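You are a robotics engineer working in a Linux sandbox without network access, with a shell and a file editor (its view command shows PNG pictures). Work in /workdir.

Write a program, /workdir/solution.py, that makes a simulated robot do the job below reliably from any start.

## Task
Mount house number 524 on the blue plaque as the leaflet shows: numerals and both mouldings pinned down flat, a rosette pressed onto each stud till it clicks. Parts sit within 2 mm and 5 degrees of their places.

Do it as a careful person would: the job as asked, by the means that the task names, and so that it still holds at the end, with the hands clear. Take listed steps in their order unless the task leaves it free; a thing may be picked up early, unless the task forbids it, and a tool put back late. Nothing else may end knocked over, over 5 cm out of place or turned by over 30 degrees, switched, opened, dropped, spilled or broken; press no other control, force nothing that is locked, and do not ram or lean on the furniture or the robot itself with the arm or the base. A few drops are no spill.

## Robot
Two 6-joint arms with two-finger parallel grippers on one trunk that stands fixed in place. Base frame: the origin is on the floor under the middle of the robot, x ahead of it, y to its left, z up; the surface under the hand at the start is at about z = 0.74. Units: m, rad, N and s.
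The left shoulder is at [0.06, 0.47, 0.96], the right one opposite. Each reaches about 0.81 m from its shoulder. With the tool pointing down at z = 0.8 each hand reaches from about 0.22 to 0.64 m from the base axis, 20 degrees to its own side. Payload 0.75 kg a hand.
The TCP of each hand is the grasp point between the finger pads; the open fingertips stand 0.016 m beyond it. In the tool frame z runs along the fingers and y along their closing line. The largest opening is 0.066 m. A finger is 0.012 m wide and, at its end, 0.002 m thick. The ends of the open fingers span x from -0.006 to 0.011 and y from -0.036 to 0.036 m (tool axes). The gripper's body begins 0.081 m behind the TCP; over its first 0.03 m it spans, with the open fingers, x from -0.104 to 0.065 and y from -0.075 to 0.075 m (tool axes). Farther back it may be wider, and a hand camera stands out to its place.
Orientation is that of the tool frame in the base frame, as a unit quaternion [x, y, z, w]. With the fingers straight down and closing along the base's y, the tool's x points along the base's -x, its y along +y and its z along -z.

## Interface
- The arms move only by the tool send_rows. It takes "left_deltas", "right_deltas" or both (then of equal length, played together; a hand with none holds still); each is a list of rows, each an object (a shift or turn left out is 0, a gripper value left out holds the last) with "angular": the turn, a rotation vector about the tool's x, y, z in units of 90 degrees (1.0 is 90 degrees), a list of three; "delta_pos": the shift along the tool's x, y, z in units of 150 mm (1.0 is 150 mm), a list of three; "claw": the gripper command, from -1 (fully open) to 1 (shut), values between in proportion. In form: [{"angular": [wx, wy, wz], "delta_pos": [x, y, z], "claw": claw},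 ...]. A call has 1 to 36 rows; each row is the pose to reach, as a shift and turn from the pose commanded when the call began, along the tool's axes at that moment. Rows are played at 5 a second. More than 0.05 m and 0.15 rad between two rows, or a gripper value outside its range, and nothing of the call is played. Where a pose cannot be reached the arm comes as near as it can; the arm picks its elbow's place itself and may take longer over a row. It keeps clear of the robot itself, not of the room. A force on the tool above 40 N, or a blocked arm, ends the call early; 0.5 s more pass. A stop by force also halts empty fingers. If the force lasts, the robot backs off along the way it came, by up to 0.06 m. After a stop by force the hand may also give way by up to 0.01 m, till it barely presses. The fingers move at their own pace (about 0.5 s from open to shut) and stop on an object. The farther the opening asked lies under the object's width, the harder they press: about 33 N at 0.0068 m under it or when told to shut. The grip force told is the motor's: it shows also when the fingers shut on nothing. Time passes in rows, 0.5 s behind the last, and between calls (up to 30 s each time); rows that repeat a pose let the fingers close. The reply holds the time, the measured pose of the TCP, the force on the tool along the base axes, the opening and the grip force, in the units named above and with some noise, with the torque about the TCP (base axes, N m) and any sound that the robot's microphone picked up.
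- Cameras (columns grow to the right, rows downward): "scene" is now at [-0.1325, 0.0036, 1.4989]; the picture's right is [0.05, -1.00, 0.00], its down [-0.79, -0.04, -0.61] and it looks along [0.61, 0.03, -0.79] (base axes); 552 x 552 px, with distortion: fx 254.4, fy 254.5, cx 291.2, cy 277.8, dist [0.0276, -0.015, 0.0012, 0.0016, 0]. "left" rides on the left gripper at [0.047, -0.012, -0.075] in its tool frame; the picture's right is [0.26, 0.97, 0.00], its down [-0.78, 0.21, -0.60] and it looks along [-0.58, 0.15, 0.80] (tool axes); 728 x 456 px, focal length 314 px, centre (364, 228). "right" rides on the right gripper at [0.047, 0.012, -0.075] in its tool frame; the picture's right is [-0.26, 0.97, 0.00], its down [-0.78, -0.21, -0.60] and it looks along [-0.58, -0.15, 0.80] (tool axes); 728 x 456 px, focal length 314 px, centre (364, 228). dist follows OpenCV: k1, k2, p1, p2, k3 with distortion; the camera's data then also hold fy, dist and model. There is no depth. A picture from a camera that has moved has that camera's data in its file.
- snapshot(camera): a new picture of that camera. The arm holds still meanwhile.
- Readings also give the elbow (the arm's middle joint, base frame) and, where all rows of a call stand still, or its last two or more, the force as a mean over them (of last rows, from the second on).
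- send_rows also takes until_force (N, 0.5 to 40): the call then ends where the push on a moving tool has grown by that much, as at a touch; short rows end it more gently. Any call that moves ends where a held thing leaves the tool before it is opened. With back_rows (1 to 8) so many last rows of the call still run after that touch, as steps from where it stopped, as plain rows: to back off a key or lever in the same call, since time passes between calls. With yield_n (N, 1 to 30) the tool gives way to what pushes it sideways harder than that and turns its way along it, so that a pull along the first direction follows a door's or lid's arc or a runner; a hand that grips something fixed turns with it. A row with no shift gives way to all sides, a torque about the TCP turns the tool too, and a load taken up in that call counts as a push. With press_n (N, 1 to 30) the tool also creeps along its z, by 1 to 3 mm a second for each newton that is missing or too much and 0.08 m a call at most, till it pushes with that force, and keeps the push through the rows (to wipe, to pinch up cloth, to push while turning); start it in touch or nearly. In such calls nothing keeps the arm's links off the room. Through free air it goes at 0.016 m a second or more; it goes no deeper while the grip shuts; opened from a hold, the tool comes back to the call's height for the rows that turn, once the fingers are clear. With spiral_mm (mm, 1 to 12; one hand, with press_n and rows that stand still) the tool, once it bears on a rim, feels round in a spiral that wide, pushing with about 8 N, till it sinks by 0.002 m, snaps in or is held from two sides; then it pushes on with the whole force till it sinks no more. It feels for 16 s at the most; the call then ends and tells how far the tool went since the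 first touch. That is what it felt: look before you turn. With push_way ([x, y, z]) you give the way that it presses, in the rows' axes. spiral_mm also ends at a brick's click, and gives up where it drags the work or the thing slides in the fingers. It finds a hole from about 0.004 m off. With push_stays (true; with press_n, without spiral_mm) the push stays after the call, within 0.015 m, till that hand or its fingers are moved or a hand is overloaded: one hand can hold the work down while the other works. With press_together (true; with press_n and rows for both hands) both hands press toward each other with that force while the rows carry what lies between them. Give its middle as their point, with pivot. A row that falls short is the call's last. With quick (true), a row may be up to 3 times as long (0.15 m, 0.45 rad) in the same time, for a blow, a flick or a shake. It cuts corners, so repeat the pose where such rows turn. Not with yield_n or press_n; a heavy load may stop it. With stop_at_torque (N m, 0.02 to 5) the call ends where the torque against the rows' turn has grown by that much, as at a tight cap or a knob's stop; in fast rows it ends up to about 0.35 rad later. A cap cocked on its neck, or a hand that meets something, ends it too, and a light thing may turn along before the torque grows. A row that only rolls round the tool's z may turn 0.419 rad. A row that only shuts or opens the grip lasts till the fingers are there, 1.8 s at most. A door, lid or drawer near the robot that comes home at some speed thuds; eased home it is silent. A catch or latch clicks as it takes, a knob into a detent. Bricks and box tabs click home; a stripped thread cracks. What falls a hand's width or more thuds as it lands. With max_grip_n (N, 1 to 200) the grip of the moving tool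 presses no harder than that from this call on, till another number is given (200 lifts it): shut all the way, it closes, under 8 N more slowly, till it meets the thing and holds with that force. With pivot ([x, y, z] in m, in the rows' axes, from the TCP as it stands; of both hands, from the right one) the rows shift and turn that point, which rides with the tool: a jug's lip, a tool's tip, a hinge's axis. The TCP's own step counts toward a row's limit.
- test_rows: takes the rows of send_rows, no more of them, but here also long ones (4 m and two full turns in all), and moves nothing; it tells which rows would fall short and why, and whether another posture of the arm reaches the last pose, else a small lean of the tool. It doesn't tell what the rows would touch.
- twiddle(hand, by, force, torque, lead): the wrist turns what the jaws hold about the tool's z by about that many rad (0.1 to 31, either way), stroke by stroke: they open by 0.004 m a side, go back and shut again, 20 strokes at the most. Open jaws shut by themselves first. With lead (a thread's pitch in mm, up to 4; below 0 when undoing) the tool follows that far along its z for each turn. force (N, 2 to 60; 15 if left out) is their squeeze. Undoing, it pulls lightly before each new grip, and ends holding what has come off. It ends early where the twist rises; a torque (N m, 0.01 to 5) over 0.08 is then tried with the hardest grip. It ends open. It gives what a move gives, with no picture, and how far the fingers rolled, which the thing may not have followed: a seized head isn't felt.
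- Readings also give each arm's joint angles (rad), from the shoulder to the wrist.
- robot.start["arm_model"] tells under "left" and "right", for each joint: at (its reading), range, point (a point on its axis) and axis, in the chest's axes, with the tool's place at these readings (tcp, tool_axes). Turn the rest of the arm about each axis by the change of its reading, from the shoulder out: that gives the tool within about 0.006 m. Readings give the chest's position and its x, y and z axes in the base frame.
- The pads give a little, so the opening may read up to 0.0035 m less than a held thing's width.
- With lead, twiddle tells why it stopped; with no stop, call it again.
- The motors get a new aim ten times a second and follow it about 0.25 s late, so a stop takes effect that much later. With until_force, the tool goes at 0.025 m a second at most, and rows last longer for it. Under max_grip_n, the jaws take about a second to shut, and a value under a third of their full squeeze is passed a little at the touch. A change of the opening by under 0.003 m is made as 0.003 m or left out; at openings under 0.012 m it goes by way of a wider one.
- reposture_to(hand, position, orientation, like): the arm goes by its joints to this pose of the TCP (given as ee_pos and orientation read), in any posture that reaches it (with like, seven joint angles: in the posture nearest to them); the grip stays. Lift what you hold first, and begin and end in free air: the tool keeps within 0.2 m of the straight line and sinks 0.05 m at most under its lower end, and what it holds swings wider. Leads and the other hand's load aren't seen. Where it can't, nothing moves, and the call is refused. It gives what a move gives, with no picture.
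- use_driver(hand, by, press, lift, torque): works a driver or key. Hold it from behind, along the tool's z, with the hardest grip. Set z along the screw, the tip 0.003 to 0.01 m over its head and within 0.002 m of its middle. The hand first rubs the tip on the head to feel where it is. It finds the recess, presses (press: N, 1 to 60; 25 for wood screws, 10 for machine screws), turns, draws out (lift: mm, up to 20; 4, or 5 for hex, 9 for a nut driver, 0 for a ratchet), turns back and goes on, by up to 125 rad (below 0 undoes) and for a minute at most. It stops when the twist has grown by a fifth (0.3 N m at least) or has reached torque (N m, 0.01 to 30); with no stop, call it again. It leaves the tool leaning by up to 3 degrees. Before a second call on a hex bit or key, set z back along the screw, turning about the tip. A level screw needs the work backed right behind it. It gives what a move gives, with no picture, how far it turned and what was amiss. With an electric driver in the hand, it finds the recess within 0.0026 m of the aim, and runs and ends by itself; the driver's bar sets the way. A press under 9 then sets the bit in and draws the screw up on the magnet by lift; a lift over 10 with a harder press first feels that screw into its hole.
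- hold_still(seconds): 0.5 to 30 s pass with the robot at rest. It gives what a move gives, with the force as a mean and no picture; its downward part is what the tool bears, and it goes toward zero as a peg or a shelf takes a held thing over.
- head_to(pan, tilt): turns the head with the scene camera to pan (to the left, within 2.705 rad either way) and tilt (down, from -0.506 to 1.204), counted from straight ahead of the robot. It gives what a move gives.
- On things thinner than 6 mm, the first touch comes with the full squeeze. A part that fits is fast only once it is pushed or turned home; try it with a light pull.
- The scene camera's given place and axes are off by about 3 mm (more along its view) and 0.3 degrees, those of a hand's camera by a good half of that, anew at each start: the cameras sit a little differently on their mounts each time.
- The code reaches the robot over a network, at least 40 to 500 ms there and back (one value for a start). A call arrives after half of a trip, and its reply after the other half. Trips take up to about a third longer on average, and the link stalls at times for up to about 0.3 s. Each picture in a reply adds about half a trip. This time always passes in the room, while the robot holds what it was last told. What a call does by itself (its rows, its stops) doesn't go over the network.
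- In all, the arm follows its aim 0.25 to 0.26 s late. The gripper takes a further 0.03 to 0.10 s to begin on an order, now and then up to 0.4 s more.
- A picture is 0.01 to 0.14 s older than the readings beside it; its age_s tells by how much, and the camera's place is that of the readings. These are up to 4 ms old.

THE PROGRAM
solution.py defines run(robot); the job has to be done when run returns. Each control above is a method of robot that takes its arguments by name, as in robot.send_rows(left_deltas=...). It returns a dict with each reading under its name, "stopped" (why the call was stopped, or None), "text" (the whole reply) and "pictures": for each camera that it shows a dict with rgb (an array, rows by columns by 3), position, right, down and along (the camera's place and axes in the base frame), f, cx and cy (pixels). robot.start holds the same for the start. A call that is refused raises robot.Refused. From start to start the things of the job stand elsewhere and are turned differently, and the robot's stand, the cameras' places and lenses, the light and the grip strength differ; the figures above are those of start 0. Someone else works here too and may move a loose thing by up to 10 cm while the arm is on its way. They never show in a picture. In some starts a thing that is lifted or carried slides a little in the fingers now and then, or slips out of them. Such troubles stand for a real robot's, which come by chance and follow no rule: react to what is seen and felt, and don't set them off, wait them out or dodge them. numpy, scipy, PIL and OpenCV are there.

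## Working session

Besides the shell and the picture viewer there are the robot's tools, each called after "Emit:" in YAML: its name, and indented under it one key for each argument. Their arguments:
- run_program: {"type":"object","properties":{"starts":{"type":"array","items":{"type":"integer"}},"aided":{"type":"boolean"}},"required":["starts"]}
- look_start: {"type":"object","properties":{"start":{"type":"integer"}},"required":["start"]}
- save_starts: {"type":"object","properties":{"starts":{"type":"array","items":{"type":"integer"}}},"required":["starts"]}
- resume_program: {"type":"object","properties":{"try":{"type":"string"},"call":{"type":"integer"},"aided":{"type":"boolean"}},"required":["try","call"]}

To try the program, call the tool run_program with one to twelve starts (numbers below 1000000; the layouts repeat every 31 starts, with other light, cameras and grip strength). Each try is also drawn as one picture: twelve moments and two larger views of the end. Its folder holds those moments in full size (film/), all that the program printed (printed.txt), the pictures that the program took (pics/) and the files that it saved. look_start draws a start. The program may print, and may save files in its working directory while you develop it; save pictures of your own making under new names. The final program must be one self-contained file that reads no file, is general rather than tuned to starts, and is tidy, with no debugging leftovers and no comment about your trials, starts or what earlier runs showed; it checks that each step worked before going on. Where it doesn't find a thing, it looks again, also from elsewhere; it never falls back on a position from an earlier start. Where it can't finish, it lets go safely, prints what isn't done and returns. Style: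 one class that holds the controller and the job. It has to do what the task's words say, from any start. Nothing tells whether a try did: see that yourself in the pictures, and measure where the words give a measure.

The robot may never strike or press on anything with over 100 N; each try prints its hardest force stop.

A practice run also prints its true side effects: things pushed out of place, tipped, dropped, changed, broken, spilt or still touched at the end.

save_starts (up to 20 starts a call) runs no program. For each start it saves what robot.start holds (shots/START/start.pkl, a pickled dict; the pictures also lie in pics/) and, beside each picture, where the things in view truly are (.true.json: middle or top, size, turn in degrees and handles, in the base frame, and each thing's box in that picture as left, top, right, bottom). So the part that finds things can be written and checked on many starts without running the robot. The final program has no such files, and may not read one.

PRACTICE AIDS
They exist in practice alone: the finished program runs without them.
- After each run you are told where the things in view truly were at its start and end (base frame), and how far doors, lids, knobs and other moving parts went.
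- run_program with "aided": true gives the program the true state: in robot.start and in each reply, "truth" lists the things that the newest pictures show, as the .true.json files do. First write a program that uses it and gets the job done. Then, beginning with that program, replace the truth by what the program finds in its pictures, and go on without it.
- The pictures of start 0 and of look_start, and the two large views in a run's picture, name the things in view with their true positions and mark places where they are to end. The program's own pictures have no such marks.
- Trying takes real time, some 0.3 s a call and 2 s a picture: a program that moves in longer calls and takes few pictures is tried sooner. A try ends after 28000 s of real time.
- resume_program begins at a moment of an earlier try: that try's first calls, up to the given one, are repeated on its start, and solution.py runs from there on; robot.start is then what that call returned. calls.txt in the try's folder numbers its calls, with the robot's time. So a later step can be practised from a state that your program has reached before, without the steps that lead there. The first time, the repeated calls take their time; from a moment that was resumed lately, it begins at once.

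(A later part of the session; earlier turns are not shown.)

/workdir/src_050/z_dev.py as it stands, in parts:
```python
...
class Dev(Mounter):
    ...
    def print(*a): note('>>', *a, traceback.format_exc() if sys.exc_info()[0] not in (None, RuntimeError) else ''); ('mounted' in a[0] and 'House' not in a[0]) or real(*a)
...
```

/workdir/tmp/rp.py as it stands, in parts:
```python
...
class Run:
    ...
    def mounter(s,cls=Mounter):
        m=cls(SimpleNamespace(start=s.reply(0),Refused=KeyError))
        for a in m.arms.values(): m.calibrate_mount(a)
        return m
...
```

Emit:
run_program:
  starts: [97,100,104,105,106,107,108,109,110,111,112,113]

```text
start 97: the program ran to its end; ended at 667 s after 357 calls; force stops 0; side effects: none; picture: runs/050_start97/film.png
truly, at the start (base frame, m): blue house plaque middle [0.54, -0.002, 0.752], turned 166.0 degrees; numeral five middle [0.657, 0.277, 0.755], turned -72.0 degrees; numeral two middle [0.541, 0.278, 0.755], turned -72.0 degrees; numeral four middle [0.609, 0.426, 0.755], turned -72.0 degrees; gold moulding middle [0.59, -0.278, 0.755], turned 10.0 degrees; gold moulding middle [0.6, -0.332, 0.755], turned 10.0 degrees; gold rosette middle [0.527, -0.421, 0.75], turned 100.0 degrees; gold rosette middle [0.584, -0.411, 0.75], turned 100.0 degrees; gold rosette middle [0.641, -0.401, 0.75], turned 100.0 degrees; gold rosette middle [0.698, -0.39, 0.75], turned 100.0 degrees; trim tray middle [0.602, -0.347, 0.747], turned -80.0 degrees; orange t-shirt middle [0.547, -0.64, 0.775], its own corners (two of the hem, then the upper outer ends) [[0.466, -0.635, 0.742], [0.542, -0.617, 0.741], [0.563, -0.738, 0.741], [0.486, -0.567, 0.743]], the middle of its top edge [0.639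, -0.693, 0.742], 17% lying open; numeral three middle [0.515, 0.357, 0.755], turned -72.0 degrees; numeral tray middle [0.58, 0.334, 0.747], turned -72.0 degrees
truly, at the end (base frame, m): blue house plaque middle [0.409, -0.112, 0.752], turned -175.0 degrees; numeral five middle [0.477, -0.094, 0.76], turned -175.0 degrees; numeral two middle [0.407, -0.1, 0.76], turned -175.0 degrees; numeral four middle [0.338, -0.107, 0.76], turned -175.0 degrees; gold moulding middle [0.403, -0.05, 0.76], turned 5.0 degrees; gold moulding middle [0.412, -0.151, 0.76], turned 5.0 degrees; gold rosette middle [0.272, -0.159, 0.765], turned -126.0 degrees; gold rosette middle [0.264, -0.068, 0.765], turned -156.0 degrees; gold rosette middle [0.551, -0.133, 0.765], turned 144.0 degrees; orange t-shirt middle [0.547, -0.64, 0.775], its own corners (two of the hem, then the upper outer ends) [[0.466, -0.635, 0.742], [0.542, -0.617, 0.741], [0.563, -0.738, 0.741], [0.486, -0.567, 0.743]], the middle of its top edge [0.639, -0.693, 0.742], 17% lying open; numeral three middle [0.515, 0.357, 0.755], turned -72.0 degrees; numeral tray middle [0.58, 0.334, 0.747], turned -72.0 degrees; trim tray middle [0.601, -0.349, 0.747], turned -80.0 degrees; numeral seven middle [0.633, 0.352, 0.755], turned -72.0 degrees
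House number 524 is mounted.

start 100: the program ran to its end; ended at 505 s after 313 calls; force stops 0; side effects: none; picture: runs/050_start100/film.png
truly, at the start (base frame, m): blue house plaque middle [0.468, 0.045, 0.752], turned -156.0 degrees; numeral five middle [0.578, 0.324, 0.755], turned -106.0 degrees; numeral two middle [0.482, 0.389, 0.755], turned -106.0 degrees; numeral four middle [0.622, 0.474, 0.755], turned -106.0 degrees; gold moulding middle [0.517, -0.234, 0.755], turned 9.0 degrees; gold moulding middle [0.526, -0.288, 0.755], turned 9.0 degrees; gold rosette middle [0.452, -0.377, 0.75], turned 99.0 degrees; gold rosette middle [0.509, -0.367, 0.75], turned 99.0 degrees; gold rosette middle [0.567, -0.358, 0.75], turned 99.0 degrees; gold rosette middle [0.624, -0.348, 0.75], turned 99.0 degrees; trim tray middle [0.528, -0.303, 0.747], turned -81.0 degrees
truly, at the end (base frame, m): blue house plaque middle [0.407, -0.095, 0.752], turned -145.0 degrees; numeral five middle [0.458, -0.046, 0.76], turned -145.0 degrees; numeral two middle [0.4, -0.085, 0.76], turned -145.0 degrees; numeral four middle [0.342, -0.125, 0.76], turned -146.0 degrees; gold moulding middle [0.371, -0.044, 0.76], turned 35.0 degrees; gold moulding middle [0.429, -0.128, 0.76], turned 35.0 degrees; gold rosette middle [0.259, -0.127, 0.765], turned 141.0 degrees; gold rosette middle [0.541, -0.044, 0.765], turned 171.0 degrees; gold rosette middle [0.311, -0.203, 0.765], turned 101.0 degrees; gold rosette middle [0.489, 0.032, 0.765], turned 104.0 degrees; orange t-shirt middle [0.497, -0.59, 0.775], its own corners (two of the hem, then the upper outer ends) [[0.417, -0.585, 0.742], [0.492, -0.567, 0.741], [0.514, -0.688, 0.741], [0.437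, -0.517, 0.743]], the middle of its top edge [0.589, -0.642, 0.742], 17% lying open; numeral three middle [0.506, 0.47, 0.755], turned -106.0 degrees; numeral tray middle [0.547, 0.414, 0.747], turned -106.0 degrees; numeral seven middle [0.6, 0.399, 0.755], turned -106.0 degrees; trim tray middle [0.532, -0.307, 0.747], turned -81.0 degrees
House number 524 is mounted.

start 104: the program ran to its end; ended at 714 s after 408 calls; force stops 0; side effects: none; picture: runs/050_start104/film.png
truly, at the start (base frame, m): blue house plaque middle [0.444, 0.066, 0.752], turned 11.0 degrees; numeral five middle [0.587, 0.373, 0.755], turned -98.0 degrees; numeral two middle [0.483, 0.424, 0.755], turned -98.0 degrees; numeral four middle [0.609, 0.527, 0.755], turned -98.0 degrees; gold moulding middle [0.561, -0.218, 0.755], turned 9.0 degrees; gold moulding middle [0.569, -0.272, 0.755], turned 9.0 degrees; gold rosette middle [0.494, -0.359, 0.75], turned 99.0 degrees; gold rosette middle [0.551, -0.351, 0.75], turned 99.0 degrees; gold rosette middle [0.609, -0.342, 0.75], turned 99.0 degrees; gold rosette middle [0.666, -0.333, 0.75], turned 99.0 degrees; trim tray middle [0.571, -0.287, 0.747], turned -81.0 degrees
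truly, at the end (base frame, m): blue house plaque middle [0.396, -0.086, 0.752], turned 37.0 degrees; numeral five middle [0.347, -0.138, 0.76], turned 37.0 degrees; numeral two middle [0.403, -0.095, 0.76], turned 37.0 degrees; numeral four middle [0.459, -0.052, 0.76], turned 37.0 degrees; gold moulding middle [0.372, -0.055, 0.76], turned 37.0 degrees; gold moulding middle [0.434, -0.136, 0.76], turned 37.0 degrees; gold rosette middle [0.32, -0.217, 0.765], turned -126.0 degrees; gold rosette middle [0.264, -0.144, 0.765], turned 143.0 degrees; gold rosette middle [0.542, -0.047, 0.765], turned 114.0 degrees; gold rosette middle [0.486, 0.026, 0.765], turned 152.0 degrees; orange t-shirt middle [0.497, -0.54, 0.775], its own corners (two of the hem, then the upper outer ends) [[0.416, -0.535, 0.742], [0.492, -0.517, 0.741], [0.513, -0.638, 0.741], [0.436, -0.467, 0.743]], the middle of its top edge [0.589, -0.593, 0.742], 17% lying open; numeral three middle [0.495, 0.507, 0.755], turned -98.0 degrees; numeral tray middle [0.544, 0.458, 0.747], turned -98.0 degrees; numeral seven middle [0.598, 0.45, 0.755], turned -98.0 degrees; trim tray middle [0.571, -0.288, 0.747], turned -81.0 degrees
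House number 524 is mounted.

start 105: the program ran to its end; ended at 687 s after 396 calls; force stops 0; side effects: none; picture: runs/050_start105/film.png
truly, at the start (base frame, m): blue house plaque middle [0.517, -0.022, 0.752], turned -88.0 degrees; numeral five middle [0.535, 0.256, 0.755], turned -114.0 degrees; numeral two middle [0.449, 0.333, 0.755], turned -114.0 degrees; numeral four middle [0.598, 0.398, 0.755], turned -114.0 degrees; gold moulding middle [0.591, -0.325, 0.755], turned -12.0 degrees; gold moulding middle [0.58, -0.379, 0.755], turned -12.0 degrees; gold rosette middle [0.48, -0.434, 0.75], turned 78.0 degrees; gold rosette middle [0.537, -0.446, 0.75], turned 78.0 degrees; gold rosette middle [0.593, -0.458, 0.75], turned 78.0 degrees; gold rosette middle [0.65, -0.47, 0.75], turned 78.0 degrees; trim tray middle [0.577, -0.393, 0.747], turned -102.0 degrees
truly, at the end (base frame, m): blue house plaque middle [0.361, -0.062, 0.752], turned -69.0 degrees; numeral five middle [0.325, 0.0, 0.76], turned -70.0 degrees; numeral two middle [0.349, -0.065, 0.76], turned -69.0 degrees; numeral four middle [0.374, -0.131, 0.76], turned -70.0 degrees; gold moulding middle [0.302, -0.083, 0.76], turned 110.0 degrees; gold moulding middle [0.397, -0.048, 0.76], turned 111.0 degrees; gold rosette middle [0.356, -0.213, 0.765], turned 134.0 degrees; gold rosette middle [0.442, -0.181, 0.765], turned 136.0 degrees; gold rosette middle [0.344, 0.082, 0.765], turned 129.0 degrees; gold rosette middle [0.258, 0.049, 0.765], turned 158.0 degrees; orange t-shirt middle [0.497, -0.64, 0.775], its own corners (two of the hem, then the upper outer ends) [[0.416, -0.635, 0.742], [0.492, -0.617, 0.741], [0.513, -0.738, 0.741], [0.436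, -0.567, 0.743]], the middle of its top edge [0.589, -0.693, 0.742], 17% lying open; numeral three middle [0.483, 0.41, 0.755], turned -114.0 degrees; numeral tray middle [0.516, 0.349, 0.747], turned -114.0 degrees; trim tray middle [0.577, -0.393, 0.747], turned -102.0 degrees; numeral seven middle [0.566, 0.327, 0.755], turned -114.0 degrees
lower left rosette: a row was out of reach; trying again
House number 524 is mounted.

start 106: the program ran to its end; ended at 643 s after 365 calls; force stops 0; side effects: none; picture: runs/050_start106/film.png
truly, at the start (base frame, m): blue house plaque middle [0.457, -0.021, 0.752], turned -161.0 degrees; numeral five middle [0.585, 0.243, 0.755], turned -78.0 degrees; numeral two middle [0.469, 0.255, 0.755], turned -78.0 degrees; numeral four middle [0.552, 0.396, 0.755], turned -78.0 degrees; gold moulding middle [0.54, -0.332, 0.755], turned 10.0 degrees; gold moulding middle [0.549, -0.386, 0.755], turned 10.0 degrees; gold rosette middle [0.476, -0.474, 0.75], turned 100.0 degrees; gold rosette middle [0.533, -0.465, 0.75], turned 100.0 degrees; gold rosette middle [0.59, -0.455, 0.75], turned 100.0 degrees; gold rosette middle [0.647, -0.445, 0.75], turned 100.0 degrees; trim tray middle [0.551, -0.401, 0.747], turned -80.0 degrees; numeral three middle [0.452, 0.337, 0.755], turned -78.0 degrees; orange t-shirt middle [0.497, -0.64, 0.775], its own corners (two of the hem, then the upper outer ends) [[0.416, -0.635, 0.742], [0.492, -0.617, 0.741], [0.513, -0.738, 0.741], [0.436, -0.567, 0.743]], the middle of its top edge [0.589, -0.693, 0.742], 17% lying open; numeral tray middle [0.515, 0.308, 0.747], turned -78.0 degrees; numeral seven middle [0.568, 0.319, 0.755], turned -78.0 degrees
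truly, at the end (base frame, m): blue house plaque middle [0.422, -0.136, 0.752], turned 171.0 degrees; numeral five middle [0.493, -0.135, 0.76], turned 171.0 degrees; numeral two middle [0.424, -0.125, 0.76], turned 171.0 degrees; numeral four middle [0.355, -0.114, 0.76], turned 171.0 degrees; gold moulding middle [0.432, -0.074, 0.76], turned -9.0 degrees; gold moulding middle [0.416, -0.175, 0.76], turned -9.0 degrees; gold rosette middle [0.279, -0.149, 0.765], turned 160.0 degrees; gold rosette middle [0.292, -0.058, 0.765], turned 160.0 degrees; gold rosette middle [0.555, -0.191, 0.765], turned 131.0 degrees; gold rosette middle [0.569, -0.1, 0.765], turned 122.0 degrees; orange t-shirt middle [0.497, -0.64, 0.775], its own corners (two of the hem, then the upper outer ends) [[0.416, -0.635, 0.742], [0.492, -0.617, 0.741], [0.513, -0.738, 0.741], [0.436, -0.567, 0.743]], the middle of its top edge [0.589, -0.693, 0.742], 17% lying open; numeral three middle [0.452, 0.337, 0.755], turned -78.0 degrees; trim tray middle [0.551, -0.401, 0.747], turned -81.0 degrees; numeral tray middle [0.515, 0.308, 0.747], turned -78.0 degrees; numeral seven middle [0.568, 0.319, 0.755], turned -78.0 degrees
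House number 524 is mounted.

start 107: the program ran to its end; ended at 764 s after 382 calls; force stops 0; side effects: none; picture: runs/050_start107/film.png
truly, at the start (base frame, m): blue house plaque middle [0.505, -0.063, 0.752], turned -56.0 degrees; numeral five middle [0.539, 0.215, 0.755], turned -113.0 degrees; numeral two middle [0.452, 0.291, 0.755], turned -113.0 degrees; numeral four middle [0.6, 0.358, 0.755], turned -113.0 degrees; gold moulding middle [0.575, -0.372, 0.755], turned 0.0 degrees; gold moulding middle [0.575, -0.427, 0.755], turned 0.0 degrees; gold rosette middle [0.488, -0.501, 0.75], turned 90.0 degrees; gold rosette middle [0.546, -0.502, 0.75], turned 90.0 degrees; gold rosette middle [0.604, -0.502, 0.75], turned 90.0 degrees; gold rosette middle [0.662, -0.502, 0.75], turned 90.0 degrees; trim tray middle [0.575, -0.442, 0.747], turned -90.0 degrees; numeral tray middle [0.519, 0.308, 0.747], turned -113.0 degrees; numeral seven middle [0.57, 0.287, 0.755], turned -113.0 degrees; numeral three middle [0.485, 0.368, 0.755], turned -113.0 degrees; orange t-shirt middle [0.497, -0.69, 0.775], its own corners (two of the hem, then the upper outer ends) [[0.416, -0.685, 0.742], [0.492, -0.667, 0.741], [0.513, -0.788, 0.741], [0.436, -0.617, 0.743]], the middle of its top edge [0.589, -0.743, 0.742], 17% lying open
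truly, at the end (base frame, m): blue house plaque middle [0.395, -0.103, 0.752], turned -75.0 degrees; numeral five middle [0.366, -0.038, 0.76], turned -75.0 degrees; numeral two middle [0.383, -0.106, 0.76], turned -75.0 degrees; numeral four middle [0.402, -0.174, 0.76], turned -75.0 degrees; gold moulding middle [0.433, -0.094, 0.76], turned 105.0 degrees; gold moulding middle [0.335, -0.119, 0.76], turned 105.0 degrees; gold rosette middle [0.375, -0.253, 0.765], turned 143.0 degrees; gold rosette middle [0.464, -0.23, 0.765], turned 65.0 degrees; gold rosette middle [0.304, 0.017, 0.765], turned 177.0 degrees; gold rosette middle [0.393, 0.041, 0.765], turned 135.0 degrees; orange t-shirt middle [0.497, -0.69, 0.775], its own corners (two of the hem, then the upper outer ends) [[0.416, -0.685, 0.742], [0.492, -0.667, 0.741], [0.513, -0.788, 0.741], [0.436, -0.617, 0.743]], the middle of its top edge [0.589, -0.743, 0.742], 17% lying open; numeral three middle [0.485, 0.368, 0.755], turned -113.0 degrees; trim tray middle [0.576, -0.443, 0.747], turned -90.0 degrees; numeral tray middle [0.519, 0.308, 0.747], turned -113.0 degrees; numeral seven middle [0.57, 0.287, 0.755], turned -113.0 degrees
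numeral 2: stopped in row 8 (left hand): the held thing left the tool; the commanded pose is now the measured one; trying again
House number 524 is mounted.

start 108: the program ran to its end; ended at 609 s after 349 calls; force stops 0; side effects: none; picture: runs/050_start108/film.png
truly, at the start (base frame, m): blue house plaque middle [0.472, 0.119, 0.752], turned -161.0 degrees; numeral five middle [0.562, 0.361, 0.755], turned -97.0 degrees; numeral two middle [0.457, 0.409, 0.755], turned -97.0 degrees; numeral four middle [0.58, 0.515, 0.755], turned -97.0 degrees; gold moulding middle [0.579, -0.212, 0.755], turned 3.0 degrees; gold moulding middle [0.581, -0.267, 0.755], turned 3.0 degrees; gold rosette middle [0.498, -0.345, 0.75], turned 93.0 degrees; gold rosette middle [0.556, -0.343, 0.75], turned 93.0 degrees; gold rosette middle [0.672, -0.338, 0.75], turned 93.0 degrees; orange t-shirt middle [0.497, -0.54, 0.775], its own corners (two of the hem, then the upper outer ends) [[0.416, -0.535, 0.742], [0.492, -0.517, 0.741], [0.513, -0.638, 0.741], [0.436, -0.467, 0.743]], the middle of its top edge [0.589, -0.593, 0.742], 17% lying open
truly, at the end (base frame, m): blue house plaque middle [0.347, -0.066, 0.752], turned -90.0 degrees; numeral five middle [0.334, 0.004, 0.76], turned -90.0 degrees; numeral two middle [0.335, -0.066, 0.76], turned -90.0 degrees; numeral four middle [0.335, -0.136, 0.76], turned -90.0 degrees; gold moulding middle [0.284, -0.066, 0.76], turned 90.0 degrees; gold moulding middle [0.386, -0.065, 0.76], turned 90.0 degrees; gold rosette middle [0.29, -0.206, 0.765], turned -19.0 degrees; gold rosette middle [0.382, -0.206, 0.765], turned 101.0 degrees; gold rosette middle [0.288, 0.074, 0.765], turned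 154.0 degrees; gold rosette middle [0.38, 0.074, 0.765], turned 153.0 degrees; orange t-shirt middle [0.497, -0.54, 0.775], its own corners (two of the hem, then the upper outer ends) [[0.416, -0.535, 0.742], [0.492, -0.517, 0.741], [0.513, -0.638, 0.741], [0.436, -0.467, 0.743]], the middle of its top edge [0.589, -0.593, 0.742], 17% lying open; numeral three middle [0.466, 0.492, 0.755], turned -97.0 degrees; numeral tray middle [0.516, 0.444, 0.747], turned -97.0 degrees; numeral seven middle [0.571, 0.438, 0.755], turned -97.0 degrees; trim tray middle [0.582, -0.281, 0.747], turned -87.0 degrees
House number 524 is mounted.

start 109: the program ran to its end; ended at 658 s after 379 calls; force stops 0; side effects: none; picture: runs/050_start109/film.png
truly, at the start (base frame, m): blue house plaque middle [0.476, 0.102, 0.752], turned 136.0 degrees; numeral five middle [0.569, 0.364, 0.755], turned -92.0 degrees; numeral two middle [0.46, 0.404, 0.755], turned -92.0 degrees; numeral four middle [0.574, 0.52, 0.755], turned -92.0 degrees; gold moulding middle [0.581, -0.213, 0.755], turned 0.0 degrees; gold moulding middle [0.582, -0.268, 0.755], turned 0.0 degrees; gold rosette middle [0.495, -0.343, 0.75], turned 90.0 degrees; gold rosette middle [0.553, -0.343, 0.75], turned 90.0 degrees; gold rosette middle [0.611, -0.342, 0.75], turned 90.0 degrees; orange t-shirt middle [0.497, -0.54, 0.775], its own corners (two of the hem, then the upper outer ends) [[0.416, -0.535, 0.742], [0.492, -0.517, 0.741], [0.513, -0.638, 0.741], [0.436, -0.467, 0.743]], the middle of its top edge [0.589, -0.593, 0.742], 17% lying open
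truly, at the end (base frame, m): blue house plaque middle [0.414, -0.098, 0.752], turned 178.0 degrees; numeral five middle [0.484, -0.089, 0.76], turned 178.0 degrees; numeral two middle [0.414, -0.086, 0.76], turned 178.0 degrees; numeral four middle [0.344, -0.083, 0.76], turned 177.0 degrees; gold moulding middle [0.416, -0.035, 0.76], turned -2.0 degrees; gold moulding middle [0.412, -0.137, 0.76], turned -2.0 degrees; gold rosette middle [0.272, -0.126, 0.765], turned 126.0 degrees; gold rosette middle [0.276, -0.034, 0.765], turned 121.0 degrees; gold rosette middle [0.552, -0.138, 0.765], turned 127.0 degrees; gold rosette middle [0.556, -0.046, 0.765], turned 61.0 degrees; orange t-shirt middle [0.497, -0.54, 0.775], its own corners (two of the hem, then the upper outer ends) [[0.416, -0.535, 0.742], [0.492, -0.517, 0.741], [0.513, -0.638, 0.741], [0.436, -0.467, 0.743]], the middle of its top edge [0.589, -0.593, 0.742], 17% lying open; numeral three middle [0.463, 0.488, 0.755], turned -92.0 degrees; numeral tray middle [0.517, 0.444, 0.747], turned -92.0 degrees; numeral seven middle [0.572, 0.442, 0.755], turned -92.0 degrees; trim tray middle [0.582, -0.283, 0.747], turned -89.0 degrees
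numeral 5: stopped in row 10 (left hand): the held thing left the tool; the commanded pose is now the measured one; trying again
numeral 2: stopped in row 6 (left hand): the held thing left the tool; the commanded pose is now the measured one; trying again
lower left rosette: the part is no longer where it was; trying again
House number 524 is mounted.

start 110: the program ran to its end; ended at 610 s after 330 calls; force stops 0; side effects: none; picture: runs/050_start110/film.png
truly, at the start (base frame, m): blue house plaque middle [0.496, -0.097, 0.752], turned 163.0 degrees; numeral five middle [0.531, 0.165, 0.755], turned -113.0 degrees; numeral two middle [0.444, 0.242, 0.755], turned -113.0 degrees; numeral four middle [0.593, 0.308, 0.755], turned -113.0 degrees; gold moulding middle [0.522, -0.33, 0.755], turned 10.0 degrees; gold moulding middle [0.531, -0.385, 0.755], turned 10.0 degrees; gold rosette middle [0.458, -0.473, 0.75], turned 100.0 degrees; gold rosette middle [0.516, -0.463, 0.75], turned 100.0 degrees; gold rosette middle [0.573, -0.454, 0.75], turned 100.0 degrees; gold rosette middle [0.63, -0.444, 0.75], turned 100.0 degrees; trim tray middle [0.534, -0.399, 0.747], turned -80.0 degrees; numeral tray middle [0.511, 0.258, 0.747], turned -113.0 degrees; numeral three middle [0.477, 0.319, 0.755], turned -113.0 degrees
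truly, at the end (base frame, m): blue house plaque middle [0.355, -0.091, 0.752], turned 118.0 degrees; numeral five middle [0.398, -0.148, 0.76], turned 118.0 degrees; numeral two middle [0.365, -0.085, 0.76], turned 118.0 degrees; numeral four middle [0.333, -0.023, 0.76], turned 118.0 degrees; gold moulding middle [0.411, -0.061, 0.76], turned 118.0 degrees; gold moulding middle [0.32, -0.109, 0.76], turned 118.0 degrees; gold rosette middle [0.39, -0.231, 0.765], turned 136.0 degrees; gold rosette middle [0.471, -0.188, 0.765], turned 166.0 degrees; gold rosette middle [0.259, 0.017, 0.765], turned -163.0 degrees; gold rosette middle [0.341, 0.06, 0.765], turned 168.0 degrees; orange t-shirt middle [0.497, -0.69, 0.775], its own corners (two of the hem, then the upper outer ends) [[0.416, -0.685, 0.742], [0.492, -0.667, 0.741], [0.513, -0.788, 0.741], [0.436, -0.617, 0.743]], the middle of its top edge [0.589, -0.743, 0.742], 17% lying open; trim tray middle [0.534, -0.399, 0.747], turned -80.0 degrees; numeral three middle [0.477, 0.319, 0.755], turned -113.0 degrees; numeral tray middle [0.511, 0.258, 0.747], turned -113.0 degrees; numeral seven middle [0.562, 0.237, 0.755], turned -113.0 degrees
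House number 524 is mounted.

start 111: the program ran to its end; ended at 717 s after 386 calls; force stops 0; side effects: none; picture: runs/050_start111/film.png
truly, at the start (base frame, m): blue house plaque middle [0.453, -0.015, 0.752], turned -156.0 degrees; numeral five middle [0.623, 0.277, 0.755], turned -81.0 degrees; numeral two middle [0.508, 0.296, 0.755], turned -81.0 degrees; numeral four middle [0.599, 0.431, 0.755], turned -81.0 degrees; gold moulding middle [0.547, -0.321, 0.755], turned 13.0 degrees; gold moulding middle [0.56, -0.375, 0.755], turned 13.0 degrees; gold rosette middle [0.492, -0.468, 0.75], turned 103.0 degrees; gold rosette middle [0.549, -0.454, 0.75], turned 103.0 degrees; gold rosette middle [0.605, -0.441, 0.75], turned 103.0 degrees; gold rosette middle [0.662, -0.428, 0.75], turned 103.0 degrees; trim tray middle [0.563, -0.389, 0.747], turned -77.0 degrees; orange t-shirt middle [0.497, -0.64, 0.775], its own corners (two of the hem, then the upper outer ends) [[0.416, -0.635, 0.742], [0.492, -0.617, 0.741], [0.513, -0.738, 0.741], [0.436, -0.567, 0.743]], the middle of its top edge [0.589, -0.693, 0.742], 17% lying open; numeral three middle [0.496, 0.379, 0.755], turned -81.0 degrees
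truly, at the end (base frame, m): blue house plaque middle [0.387, -0.124, 0.752], turned -113.0 degrees; numeral five middle [0.403, -0.055, 0.76], turned -113.0 degrees; numeral two middle [0.376, -0.119, 0.76], turned -113.0 degrees; numeral four middle [0.348, -0.184, 0.76], turned -113.0 degrees; gold moulding middle [0.423, -0.14, 0.76], turned 67.0 degrees; gold moulding middle [0.329, -0.099, 0.76], turned 67.0 degrees; gold rosette middle [0.278, -0.23, 0.765], turned -121.0 degrees; gold rosette middle [0.363, -0.266, 0.765], turned 152.0 degrees; gold rosette middle [0.389, 0.027, 0.765], turned -149.0 degrees; gold rosette middle [0.474, -0.009, 0.765], turned 138.0 degrees; orange t-shirt middle [0.497, -0.64, 0.775], its own corners (two of the hem, then the upper outer ends) [[0.416, -0.635, 0.742], [0.492, -0.617, 0.741], [0.513, -0.738, 0.741], [0.436, -0.567, 0.743]], the middle of its top edge [0.589, -0.693, 0.742], 17% lying open; numeral three middle [0.496, 0.379, 0.755], turned -81.0 degrees; trim tray middle [0.563, -0.388, 0.747], turned -77.0 degrees; numeral tray middle [0.556, 0.346, 0.747], turned -81.0 degrees; numeral seven middle [0.611, 0.354, 0.755], turned -81.0 degrees
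lower left rosette: the part is no longer where it was; trying again
House number 524 is mounted.

start 112: the program ran to its end; ended at 747 s after 410 calls; force stops 0; side effects: none; picture: runs/050_start112/film.png
truly, at the start (base frame, m): blue house plaque middle [0.48, -0.032, 0.752], turned 160.0 degrees; numeral five middle [0.598, 0.303, 0.755], turned -85.0 degrees; numeral two middle [0.485, 0.328, 0.755], turned -85.0 degrees; numeral four middle [0.584, 0.458, 0.755], turned -85.0 degrees; gold moulding middle [0.576, -0.275, 0.755], turned 5.0 degrees; gold moulding middle [0.581, -0.33, 0.755], turned 5.0 degrees; gold rosette middle [0.501, -0.412, 0.75], turned 95.0 degrees; gold rosette middle [0.559, -0.407, 0.75], turned 95.0 degrees; gold rosette middle [0.616, -0.402, 0.75], turned 95.0 degrees; gold rosette middle [0.674, -0.397, 0.75], turned 95.0 degrees; trim tray middle [0.582, -0.345, 0.747], turned -85.0 degrees; orange t-shirt middle [0.497, -0.59, 0.775], its own corners (two of the hem, then the upper outer ends) [[0.416, -0.585, 0.742], [0.492, -0.567, 0.741], [0.513, -0.688, 0.741], [0.436, -0.517, 0.743]], the middle of its top edge [0.589, -0.643, 0.742], 17% lying open
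truly, at the end (base frame, m): blue house plaque middle [0.423, -0.096, 0.752], turned -173.0 degrees; numeral five middle [0.491, -0.076, 0.76], turned -173.0 degrees; numeral two middle [0.421, -0.084, 0.76], turned -173.0 degrees; numeral four middle [0.352, -0.093, 0.76], turned -173.0 degrees; gold moulding middle [0.416, -0.034, 0.76], turned 7.0 degrees; gold moulding middle [0.428, -0.135, 0.76], turned 7.0 degrees; gold rosette middle [0.288, -0.147, 0.765], turned 140.0 degrees; gold rosette middle [0.277, -0.055, 0.765], turned 163.0 degrees; gold rosette middle [0.566, -0.113, 0.765], turned 137.0 degrees; gold rosette middle [0.555, -0.022, 0.765], turned 133.0 degrees; orange t-shirt middle [0.497, -0.59, 0.775], its own corners (two of the hem, then the upper outer ends) [[0.416, -0.585, 0.742], [0.492, -0.567, 0.741], [0.513, -0.688, 0.741], [0.436, -0.517, 0.743]], the middle of its top edge [0.589, -0.643, 0.742], 17% lying open; numeral three middle [0.478, 0.412, 0.755], turned -85.0 degrees; numeral tray middle [0.536, 0.376, 0.747], turned -85.0 degrees; numeral seven middle [0.591, 0.381, 0.755], turned -85.0 degrees; trim tray middle [0.582, -0.344, 0.747], turned -85.0 degrees
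numeral 5: stopped in row 10 (left hand): the held thing left the tool; the commanded pose is now the measured one; trying again
numeral 5: stopped in row 9 (left hand): the held thing left the tool; the commanded pose is now the measured one; trying again
numeral 2: stopped in row 10 (left hand): the held thing left the tool; the commanded pose is now the measured one; trying again
House number 524 is mounted.

start 113: the program ran to its end; ended at 702 s after 344 calls; force stops 0; side effects: none; picture: runs/050_start113/film.png
truly, at the start (base frame, m): blue house plaque middle [0.446, -0.101, 0.752], turned 174.0 degrees; numeral five middle [0.615, 0.22, 0.755], turned -77.0 degrees; numeral two middle [0.499, 0.231, 0.755], turned -77.0 degrees; numeral four middle [0.581, 0.372, 0.755], turned -77.0 degrees; gold moulding middle [0.579, -0.308, 0.755], turned 5.0 degrees; gold moulding middle [0.584, -0.363, 0.755], turned 5.0 degrees; gold rosette middle [0.504, -0.445, 0.75], turned 95.0 degrees; gold rosette middle [0.562, -0.44, 0.75], turned 95.0 degrees; gold rosette middle [0.619, -0.435, 0.75], turned 95.0 degrees; gold rosette middle [0.677, -0.43, 0.75], turned 95.0 degrees; trim tray middle [0.585, -0.378, 0.747], turned -85.0 degrees; numeral three middle [0.481, 0.313, 0.755], turned -77.0 degrees; orange t-shirt middle [0.497, -0.64, 0.775], its own corners (two of the hem, then the upper outer ends) [[0.416, -0.635, 0.742], [0.492, -0.617, 0.741], [0.513, -0.738, 0.741], [0.436, -0.567, 0.743]], the middle of its top edge [0.589, -0.693, 0.742], 17% lying open; numeral tray middle [0.544, 0.284, 0.747], turned -77.0 degrees; numeral seven middle [0.598, 0.296, 0.755], turned -77.0 degrees
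truly, at the end (base frame, m): blue house plaque middle [0.385, -0.06, 0.752], turned 120.0 degrees; numeral five middle [0.429, -0.115, 0.76], turned 120.0 degrees; numeral two middle [0.395, -0.053, 0.76], turned 120.0 degrees; numeral four middle [0.36, 0.007, 0.76], turned 120.0 degrees; gold moulding middle [0.439, -0.028, 0.76], turned 120.0 degrees; gold moulding middle [0.351, -0.079, 0.76], turned 120.0 degrees; gold rosette middle [0.424, -0.198, 0.765], turned 133.0 degrees; gold rosette middle [0.504, -0.153, 0.765], turned 133.0 degrees; gold rosette middle [0.286, 0.045, 0.765], turned 163.0 degrees; gold rosette middle [0.366, 0.091, 0.765], turned 156.0 degrees; orange t-shirt middle [0.497, -0.64, 0.775], its own corners (two of the hem, then the upper outer ends) [[0.416, -0.635, 0.742], [0.492, -0.617, 0.741], [0.513, -0.738, 0.741], [0.436, -0.567, 0.743]], the middle of its top edge [0.589, -0.693, 0.742], 17% lying open; numeral three middle [0.481, 0.313, 0.755], turned -77.0 degrees; trim tray middle [0.585, -0.378, 0.747], turned -85.0 degrees; numeral tray middle [0.544, 0.284, 0.747], turned -77.0 degrees; numeral seven middle [0.598, 0.296, 0.755], turned -77.0 degrees
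House number 524 is mounted.
```

```bash
cd /workdir/runs; grep -c "heard: snap" 050_start*/notes.txt | tr '\n' ' '; echo; grep -h "heard" 050_start*/notes.txt | sed 's/^ *[0-9]* //' | sort | uniq -c; grep -c "pressed False" 050_start*/notes.txt | tr '\n' ' '; grep -B14 -A12 "a row was out" 050_start105/notes.txt | cut -c1-170; for d in 050_start*; do echo $d wiggles $(grep -c wiggle $d/notes.txt) attempts $(grep -c "creep aim .* 15\. *\] \|creep aim .* 10.5\] " $d/notes.txt) loadNone $(grep -c "load None" $d/notes.txt) plaqueNone $(grep -c "plaque . None" $d/notes.txt) drags $(grep -c " drag " $d/notes.txt); done;  awk '/===== review/{p=1} p' 050_start97/notes.txt | cut -c1-150 | tail -12; grep -B12 -A8 "no longer" 050_start109/notes.txt 050_start111/notes.txt -h | cut -c1-150
```

```text
050_start100/notes.txt:4 050_start104/notes.txt:4 050_start105/notes.txt:4 050_start106/notes.txt:4 050_start107/notes.txt:4 050_start108/notes.txt:4 050_start109/notes.txt:4 050_start110/notes.txt:4 050_start111/notes.txt:4 050_start112/notes.txt:4 050_start113/notes.txt:4 050_start97/notes.txt:4 
     48 !! ['heard: snap']
050_start100/notes.txt:0 050_start104/notes.txt:0 050_start105/notes.txt:0 050_start106/notes.txt:0 050_start107/notes.txt:0 050_start108/notes.txt:0 050_start109/notes.txt:0 050_start110/notes.txt:0 050_start111/notes.txt:0 050_start112/notes.txt:0 050_start113/notes.txt:0 050_start97/notes.txt:0  242   load sup 1.00 [19 24 13 13] [-0.1  0.3  0.2 -0.   0.9  0. ] gap 0.0188
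 245   load sup 1.00 [19 24 13 13] [-0.   0.4  0.  -0.   0.3  0. ] gap 0.0188
 245   plaque r rings 0 sup 0.88 n 235 d [-0.3  0.2 -0.9 -0.   0.   0.1] at [354.5  -3.  -70.6]
 247     creep aim [ 0.  -0.  10.5] at [-1.4  0.   9.3  0.2  0.1  0.2] F 3.0
 248   load sup 1.00 [19 24 13 13] [ 0.1  0.4 -0.5 -0.   0.4  0. ] gap 0.0188
 248   plaque r rings 0 sup 0.89 n 168 d [-0.1  0.2 -0.2 -0.   0.  -0.1] at [354.6  -2.7 -70.7]
 249     creep aim [0. 0. 4.] at [-0.3 -0.2  5.3  0.1  0.1 -0.2] F 3.1
 250     creep aim [0.  0.  1.5] at [ 0.4  0.   4.5  0.  -0.2  0.1] F 5.6
 251     bear 5 F [-3.5, -10.0, 2.9] at [ 1.1 -1.   2.6]
 254 press
 256   plaque r rings 0 sup 0.84 n 242 d [-0.1  0.  -0.2  0.  -0.   0.1] at [354.5  -2.6 -70.6]
 259     creep err [-0.2  0.4  1.3] F 3.8
 260     bear 11 F [4.4, 10.4, 15.5] at [ 0.5 -0.3  0.9]
 261 !! ['heard: snap']
 261 >> lower left rosette: a row was out of reach; trying again 
 261 recover
 264 in step right False
 268   plaque r rings 0 sup 0.91 n 537 d [ 0.1 -0.7  0.4 -0.1 -0.  -0.1] at [353.8  -2.9 -70.7]
 268   refine judge sup 0.94 n 85 sides [24 21 32 29] [264.3 114.  770.7   0.   -0.  -70.7] d [ 0.1 -0.  -0.2  0.  -0.  -0. ]
 270   plaque r rings 0 sup 0.90 n 541 d [-0.  -0.1  0.1 -0.1 -0.  -0. ] at [353.9  -2.8 -70.7]
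 270   refine judge sup 0.96 n 86 sides [24 21 31 31] [264.3 114.1 770.5   0.   -0.  -70.7] d [ 0.1 -0.1 -0.4  0.  -0.   0. ]
 270 >> lower left rosette: mounted 
 270 ===== upper left rosette t 478.8
 272   spot sup 1.00 n 94 sides [28 24 33 35] [ 589.7 -460.2  756.2   -0.    -0.     0. ]
 272 drag left [-0.14   0.046] [-0.021 -0.077] expect [343.5 -79.5 -66.8]
 276   plaque l rings 0 sup 0.75 n 156 d [-1.2 -1.5 -0.9  0.   0.1 -0.1] at [352.3  -2.1 -70.8]
 278     creep err [0.1 0.9 1.5] F 11.8
050_start100 wiggles 0 attempts 9 loadNone 0 plaqueNone 2 drags 1
050_start104 wiggles 2 attempts 17 loadNone 0 plaqueNone 2 drags 4
050_start105 wiggles 5 attempts 12 loadNone 0 plaqueNone 3 drags 4
050_start106 wiggles 1 attempts 9 loadNone 0 plaqueNone 0 drags 5
050_start107 wiggles 3 attempts 11 loadNone 0 plaqueNone 5 drags 3
050_start108 wiggles 3 attempts 10 loadNone 0 plaqueNone 2 drags 3
050_start109 wiggles 2 attempts 10 loadNone 0 plaqueNone 1 drags 3
050_start110 wiggles 0 attempts 9 loadNone 0 plaqueNone 1 drags 3
050_start111 wiggles 1 attempts 9 loadNone 0 plaqueNone 2 drags 6
050_start112 wiggles 0 attempts 10 loadNone 0 plaqueNone 4 drags 4
050_start113 wiggles 2 attempts 9 loadNone 0 plaqueNone 4 drags 3
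050_start97 wiggles 4 attempts 9 loadNone 0 plaqueNone 3 drags 3
 350   refine judge sup 0.00 n 0 sides [0 0 0 0] [ 275.9 -154.8  770.9   -0.    -0.  -174.2] d [ 0. -0.  0.  0. -0.  0.]
 350   refine judge sup 1.00 n 26 sides [ 1  4 26  0] [ 545.3  -35.2  771.5    0.    -0.  -174.2] d [-0.   0.   0.6  0.   0.   0. ]
 350   refine judge sup 0.98 n 48 sides [25 11 33  0] [ 266.5  -63.5  770.8   -0.    -0.  -174.2] d [ 0.2  0.2 -0.1  0.  -0.   0. ]
 352   plaque r rings 0 sup 0.81 n 333 d [-0.6  0.5  0.3 -0.   0.1 -0.1] at [ 411.3  -95.5 -174.3]
 352   refine judge sup 0.92 n 83 sides [33 30 26 24] [ 276.3 -155.6  771.7    0.    -0.1 -174.3] d [0.  0.5 0.8 0.  0.  0. ]
 354   plaque r rings 0 sup 0.99 n 407 d [ 0.1  0.4  0.1 -0.   0.1  0.1] at [ 411.   -95.8 -174.2]
 354   refine judge sup 0.96 n 87 sides [24 22 29 34] [ 545.2  -36.3  771.6    0.    -0.  -174.2] d [0.1 0.2 0.7 0.  0.  0. ]
 354 recover
 355 recover
 357 recover
 357 recover
 357 >> House number 524 is mounted. 
 216     creep aim [ 0. -0.  4.] at [ 1.  -0.4  3.5  0.2 -0.1 -0.2] F 1.9
 217     creep aim [ 0. -0. -2.] at [ 0.9 -0.3 -0.1  0.1 -0.1 -0.2] F 7.5
 218   load sup 1.00 [ 5  0  0 99] [-0.3  0.   3.1  0.   1.4  0.2] gap 0.0112
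 218   plaque r rings 0 sup 0.97 n 217 d [ 0.1 -0.1 -0.2  0.1 -0.  -0.1] at [420.2 -80.9 178.3]
 223   plaque r rings 0 sup 0.92 n 444 d [-0.1  0.3 -0.  -0.   0.   0.2] at [420.3 -81.2 178.5]
 223   refine judge sup 0.99 n 334 sides [ 15   8 154 164] [ 419.  -132.4  769.4    0.5   -0.   178.4] d [-0.1  0.2 -0.4 -0.  -0.3 -0.1]
 223 >> upper moulding: mounted 
 223 ===== lower left rosette t 415.7
 225   spot sup 0.99 n 90 sides [25 24 36 34] [ 679.  -337.8  755.2   -0.    -0.    -0. ]
 225 grip right 3 placer right lean 24 tilt 0 strain 1.6 2.08
 228   refine pick sup 0.00 n 0 sides [0 0 0 0] [ 679.  -337.8  755.2   -0.    -0.    -0. ] d [-0.  0. -0. -0. -0. -0.]
 228   spot None
 228 >> lower left rosette: the part is no longer where it was; trying again 
 228 recover
 232   spot sup 0.97 n 87 sides [24 30 33 30] [ 615.3 -260.1  754.    -0.    -0.    21.8]
 232 grip right 9 placer right lean 24 tilt 0 strain 1.45 2.08
 235   refine pick sup 0.99 n 90 sides [22 24 34 32] [ 615.3 -259.1  754.6   -0.     0.    21.8] d [ 0.4  0.9  0.7  0.   0.  -0. ]
 238   refine pick sup 1.00 n 90 sides [21 24 34 33] [ 615.2 -258.8  754.5   -0.    -0.    21.9] d [ 0.   0.3 -0.1 -0.  -0.   0.1]
 240     sink [2.3 0.3 2.3] [-0.2 -0.6 -0.9]
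 240   hold right err [ 0.9 -0.2  0.6  0.   0.1 -0.2]
 241   gap 0.0187 F [-0.9, -0.6, 3.1]
--
 182   refine judge sup 0.99 n 302 sides [  0   9 148 146] [ 455.5 -121.1  769.7   -0.3   -0.1 -140.5] d [-0.1 -0.4 -0.1 -0.  -0.3 -0.2]
 182 >> upper moulding: mounted 
 182 ===== lower left rosette t 339.8
 184   spot sup 1.00 n 90 sides [24 24 35 35] [ 668.9 -420.6  755.2   -0.    -0.     0. ]
 184 drag right [ 0.14  -0.046] [-0.02  -0.035] expect [ 399.2 -107.8 -136.4]
 187   plaque r rings 0 sup 0.87 n 695 d [-0.5 -1.4  0.2 -0.  -0.   0.1] at [ 422.6  -80.8 -140.2]
 189     creep err [ 0.3 -0.9  1.7] F 13.3
 189     sink [ 0.3 -0.9 -1.3] [ 0.3 -0.9 -1.3]
 197   plaque r rings 0 sup 0.95 n 743 d [-1.3  0.1  0.2 -0.1  0.1  0.2] at [ 402.6 -103.7 -136.7]
 197 grip right 3 placer right lean 24 tilt 0 strain 1.43 1.52
 200   refine pick sup 0.00 n 0 sides [0 0 0 0] [ 668.9 -420.6  755.2   -0.    -0.     0. ] d [ 0. -0.  0. -0. -0. -0.]
 200   spot None
 200 >> lower left rosette: the part is no longer where it was; trying again 
 200 recover
 204   spot sup 1.00 n 90 sides [33 33 24 24] [ 611.7 -435.3  753.2   -0.     0.    21.8]
 204 drag right [0.14  0.046] [0.04 0.  ] expect [ 429.   -97.7 -130.9]
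 207   plaque r rings 0 sup 0.90 n 696 d [ 0.8 -0.3 -0.   0.   0.  -0.2] at [ 401.6 -104.5 -136.8]
 209     creep err [-0.  -0.5  1.7] F 16.6
 209     sink [-0.  -0.5 -1.3] [-0.  -0.5 -1.3]
 217   plaque r rings 0 sup 0.94 n 719 d [-1.3  3.3 -0.8 -0.1  0.  -1.2] at [ 429.   -94.3 -133.5]
 217 drag left [-0.14  -0.046] [-0.12  0.  ] expect [ 354.2 -107.3 -115.1]
```

```bash
cd /workdir/tmp; python3 - <<'EOF'
from rp import *
R = Run(50, 105)
for i in (259, 260, 261, 262):
    n, kw, r, st = R.log[i]; print(i, n, st['arms']['right']['command'].round(3), r['right_joint angles'], r['right_contact_force'], r['right_ee_pos'])
print(R.log[261][2]['text'][:700]); print(R.log[261][1]); m = R.mounter(); print(m.arms['right'].limits)
EOF
grep -l "a row was out" ../runs/0[3-5]*/notes.txt; awk '/===== /{s=$0} /creep aim .* 15\. *\] |creep aim .* 10.5\] /{c[s]++} END{for(k in c) print k,c[k]}' ../runs/050_start104/notes.txt | sort -n
```

```text
259 send_rows [ 1.249  0.959  0.899 -0.025  1.003  0.031] [1.25, 0.983, 0.0, 0.909, -0.024, 0.979, 0.031] [-2.1, -7.8, 3.8] [0.2601, 0.1177, 0.79]
260 send_rows [ 1.249  0.978  0.896 -0.027  0.981  0.034] [1.248, 0.988, 0.0, 0.908, -0.024, 0.983, 0.031] [4.4, 10.4, 15.5] [0.2603, 0.117, 0.7876]
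261 send_rows [ 1.25   1.001  0.92  -0.025  0.986  0.034] [1.248, 0.99, 0.0, 0.902, -0.024, 0.986, 0.03] [-0.1, -0.9, 16.4] [0.2601, 0.1166, 0.7871]
262 send_rows [ 1.249  0.99   0.903 -0.024  0.987  0.03 ] [1.25, 0.99, 0.0, 0.902, -0.028, 0.988, 0.037] [4.3, 12.8, 7.6] [0.26, 0.1164, 0.7871]
t: 466.9
left_ee_pos: [0.3835, 0.547, 0.9269]
left_orientation: [0.013, 1.0, 0.022, -0.013]
left_contact_force: [-0.9, -0.2, 0.6]
left_ft_torque: [0.04, 0.0, 0.03]
left_finger_gap: 0.0661
left_grasp_force: 0.0
left_joint angles: [-0.204, 0.023, 0.0, 2.005, -0.052, 1.131, -0.208]
left_elbow: [0.1251, 0.483, 1.2591]
right_ee_pos: [0.2601, 0.1166, 0.7871]
right_orientation: [-0.571, 0.81, 0.069, 0.112]
right_contact_force: [-0.1, -0.9, 16.4]
right_ft_torque: [0.09, -0.09, 0.03]
right_finger_gap: 0.0
right_grasp_force: 20.5
right_joint angles: [1.248, 0.99, 0.0, 0.902, -0.024, 0.986, 0.03]
right_elbow: [0.1499, -0.201, 1.0751]
right hand out of reach, approached as far as the arm can: row 2 (row
{'right_deltas': [{'delta_pos': [0.025083207103132242, -0.0013139049689501563, 0.03311922975940703], 'angular': [0.00023308383717457115, 0.007735910058106345, 1.0480948224040847e-06]}, {'delta_pos': [0.05046650683234288, -0.00262809601430621, 0.06594661840659526], 'angular': [0.00046278739231666915, 0.015471913068543936, 2.5235236798793973e-06]}, {'delta_pos': [0.05046650683234288, -0.00262809601430621, 0.06594661840659526], 'angular': [0.00046278739231666915, 0.015471913068543936, 2.5235236798793973e-06]}]}
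[[-3.05433  3.05433]
 [-1.81514  1.22173]
 [ 0.03491  3.10669]
 [-3.05433  3.05433]
 [-1.8326   2.19911]
 [-3.05433  3.05433]]
../runs/040_start5/notes.txt
../runs/042_start0/notes.txt
../runs/042_start5/notes.txt
../runs/050_start105/notes.txt
  13 ===== numeral 5 t 28.0 1
  41 ===== numeral 2 t 78.3 1
  67 ===== numeral 4 t 120.0 1
 106 ===== upper moulding t 195.1 1
 174 ===== lower moulding t 339.8 1
 200 ===== upper right rosette t 380.0 9
 300 ===== lower right rosette t 536.7 1
 334 ===== upper left rosette t 590.5 1
 368 ===== lower left rosette t 643.0 1
```

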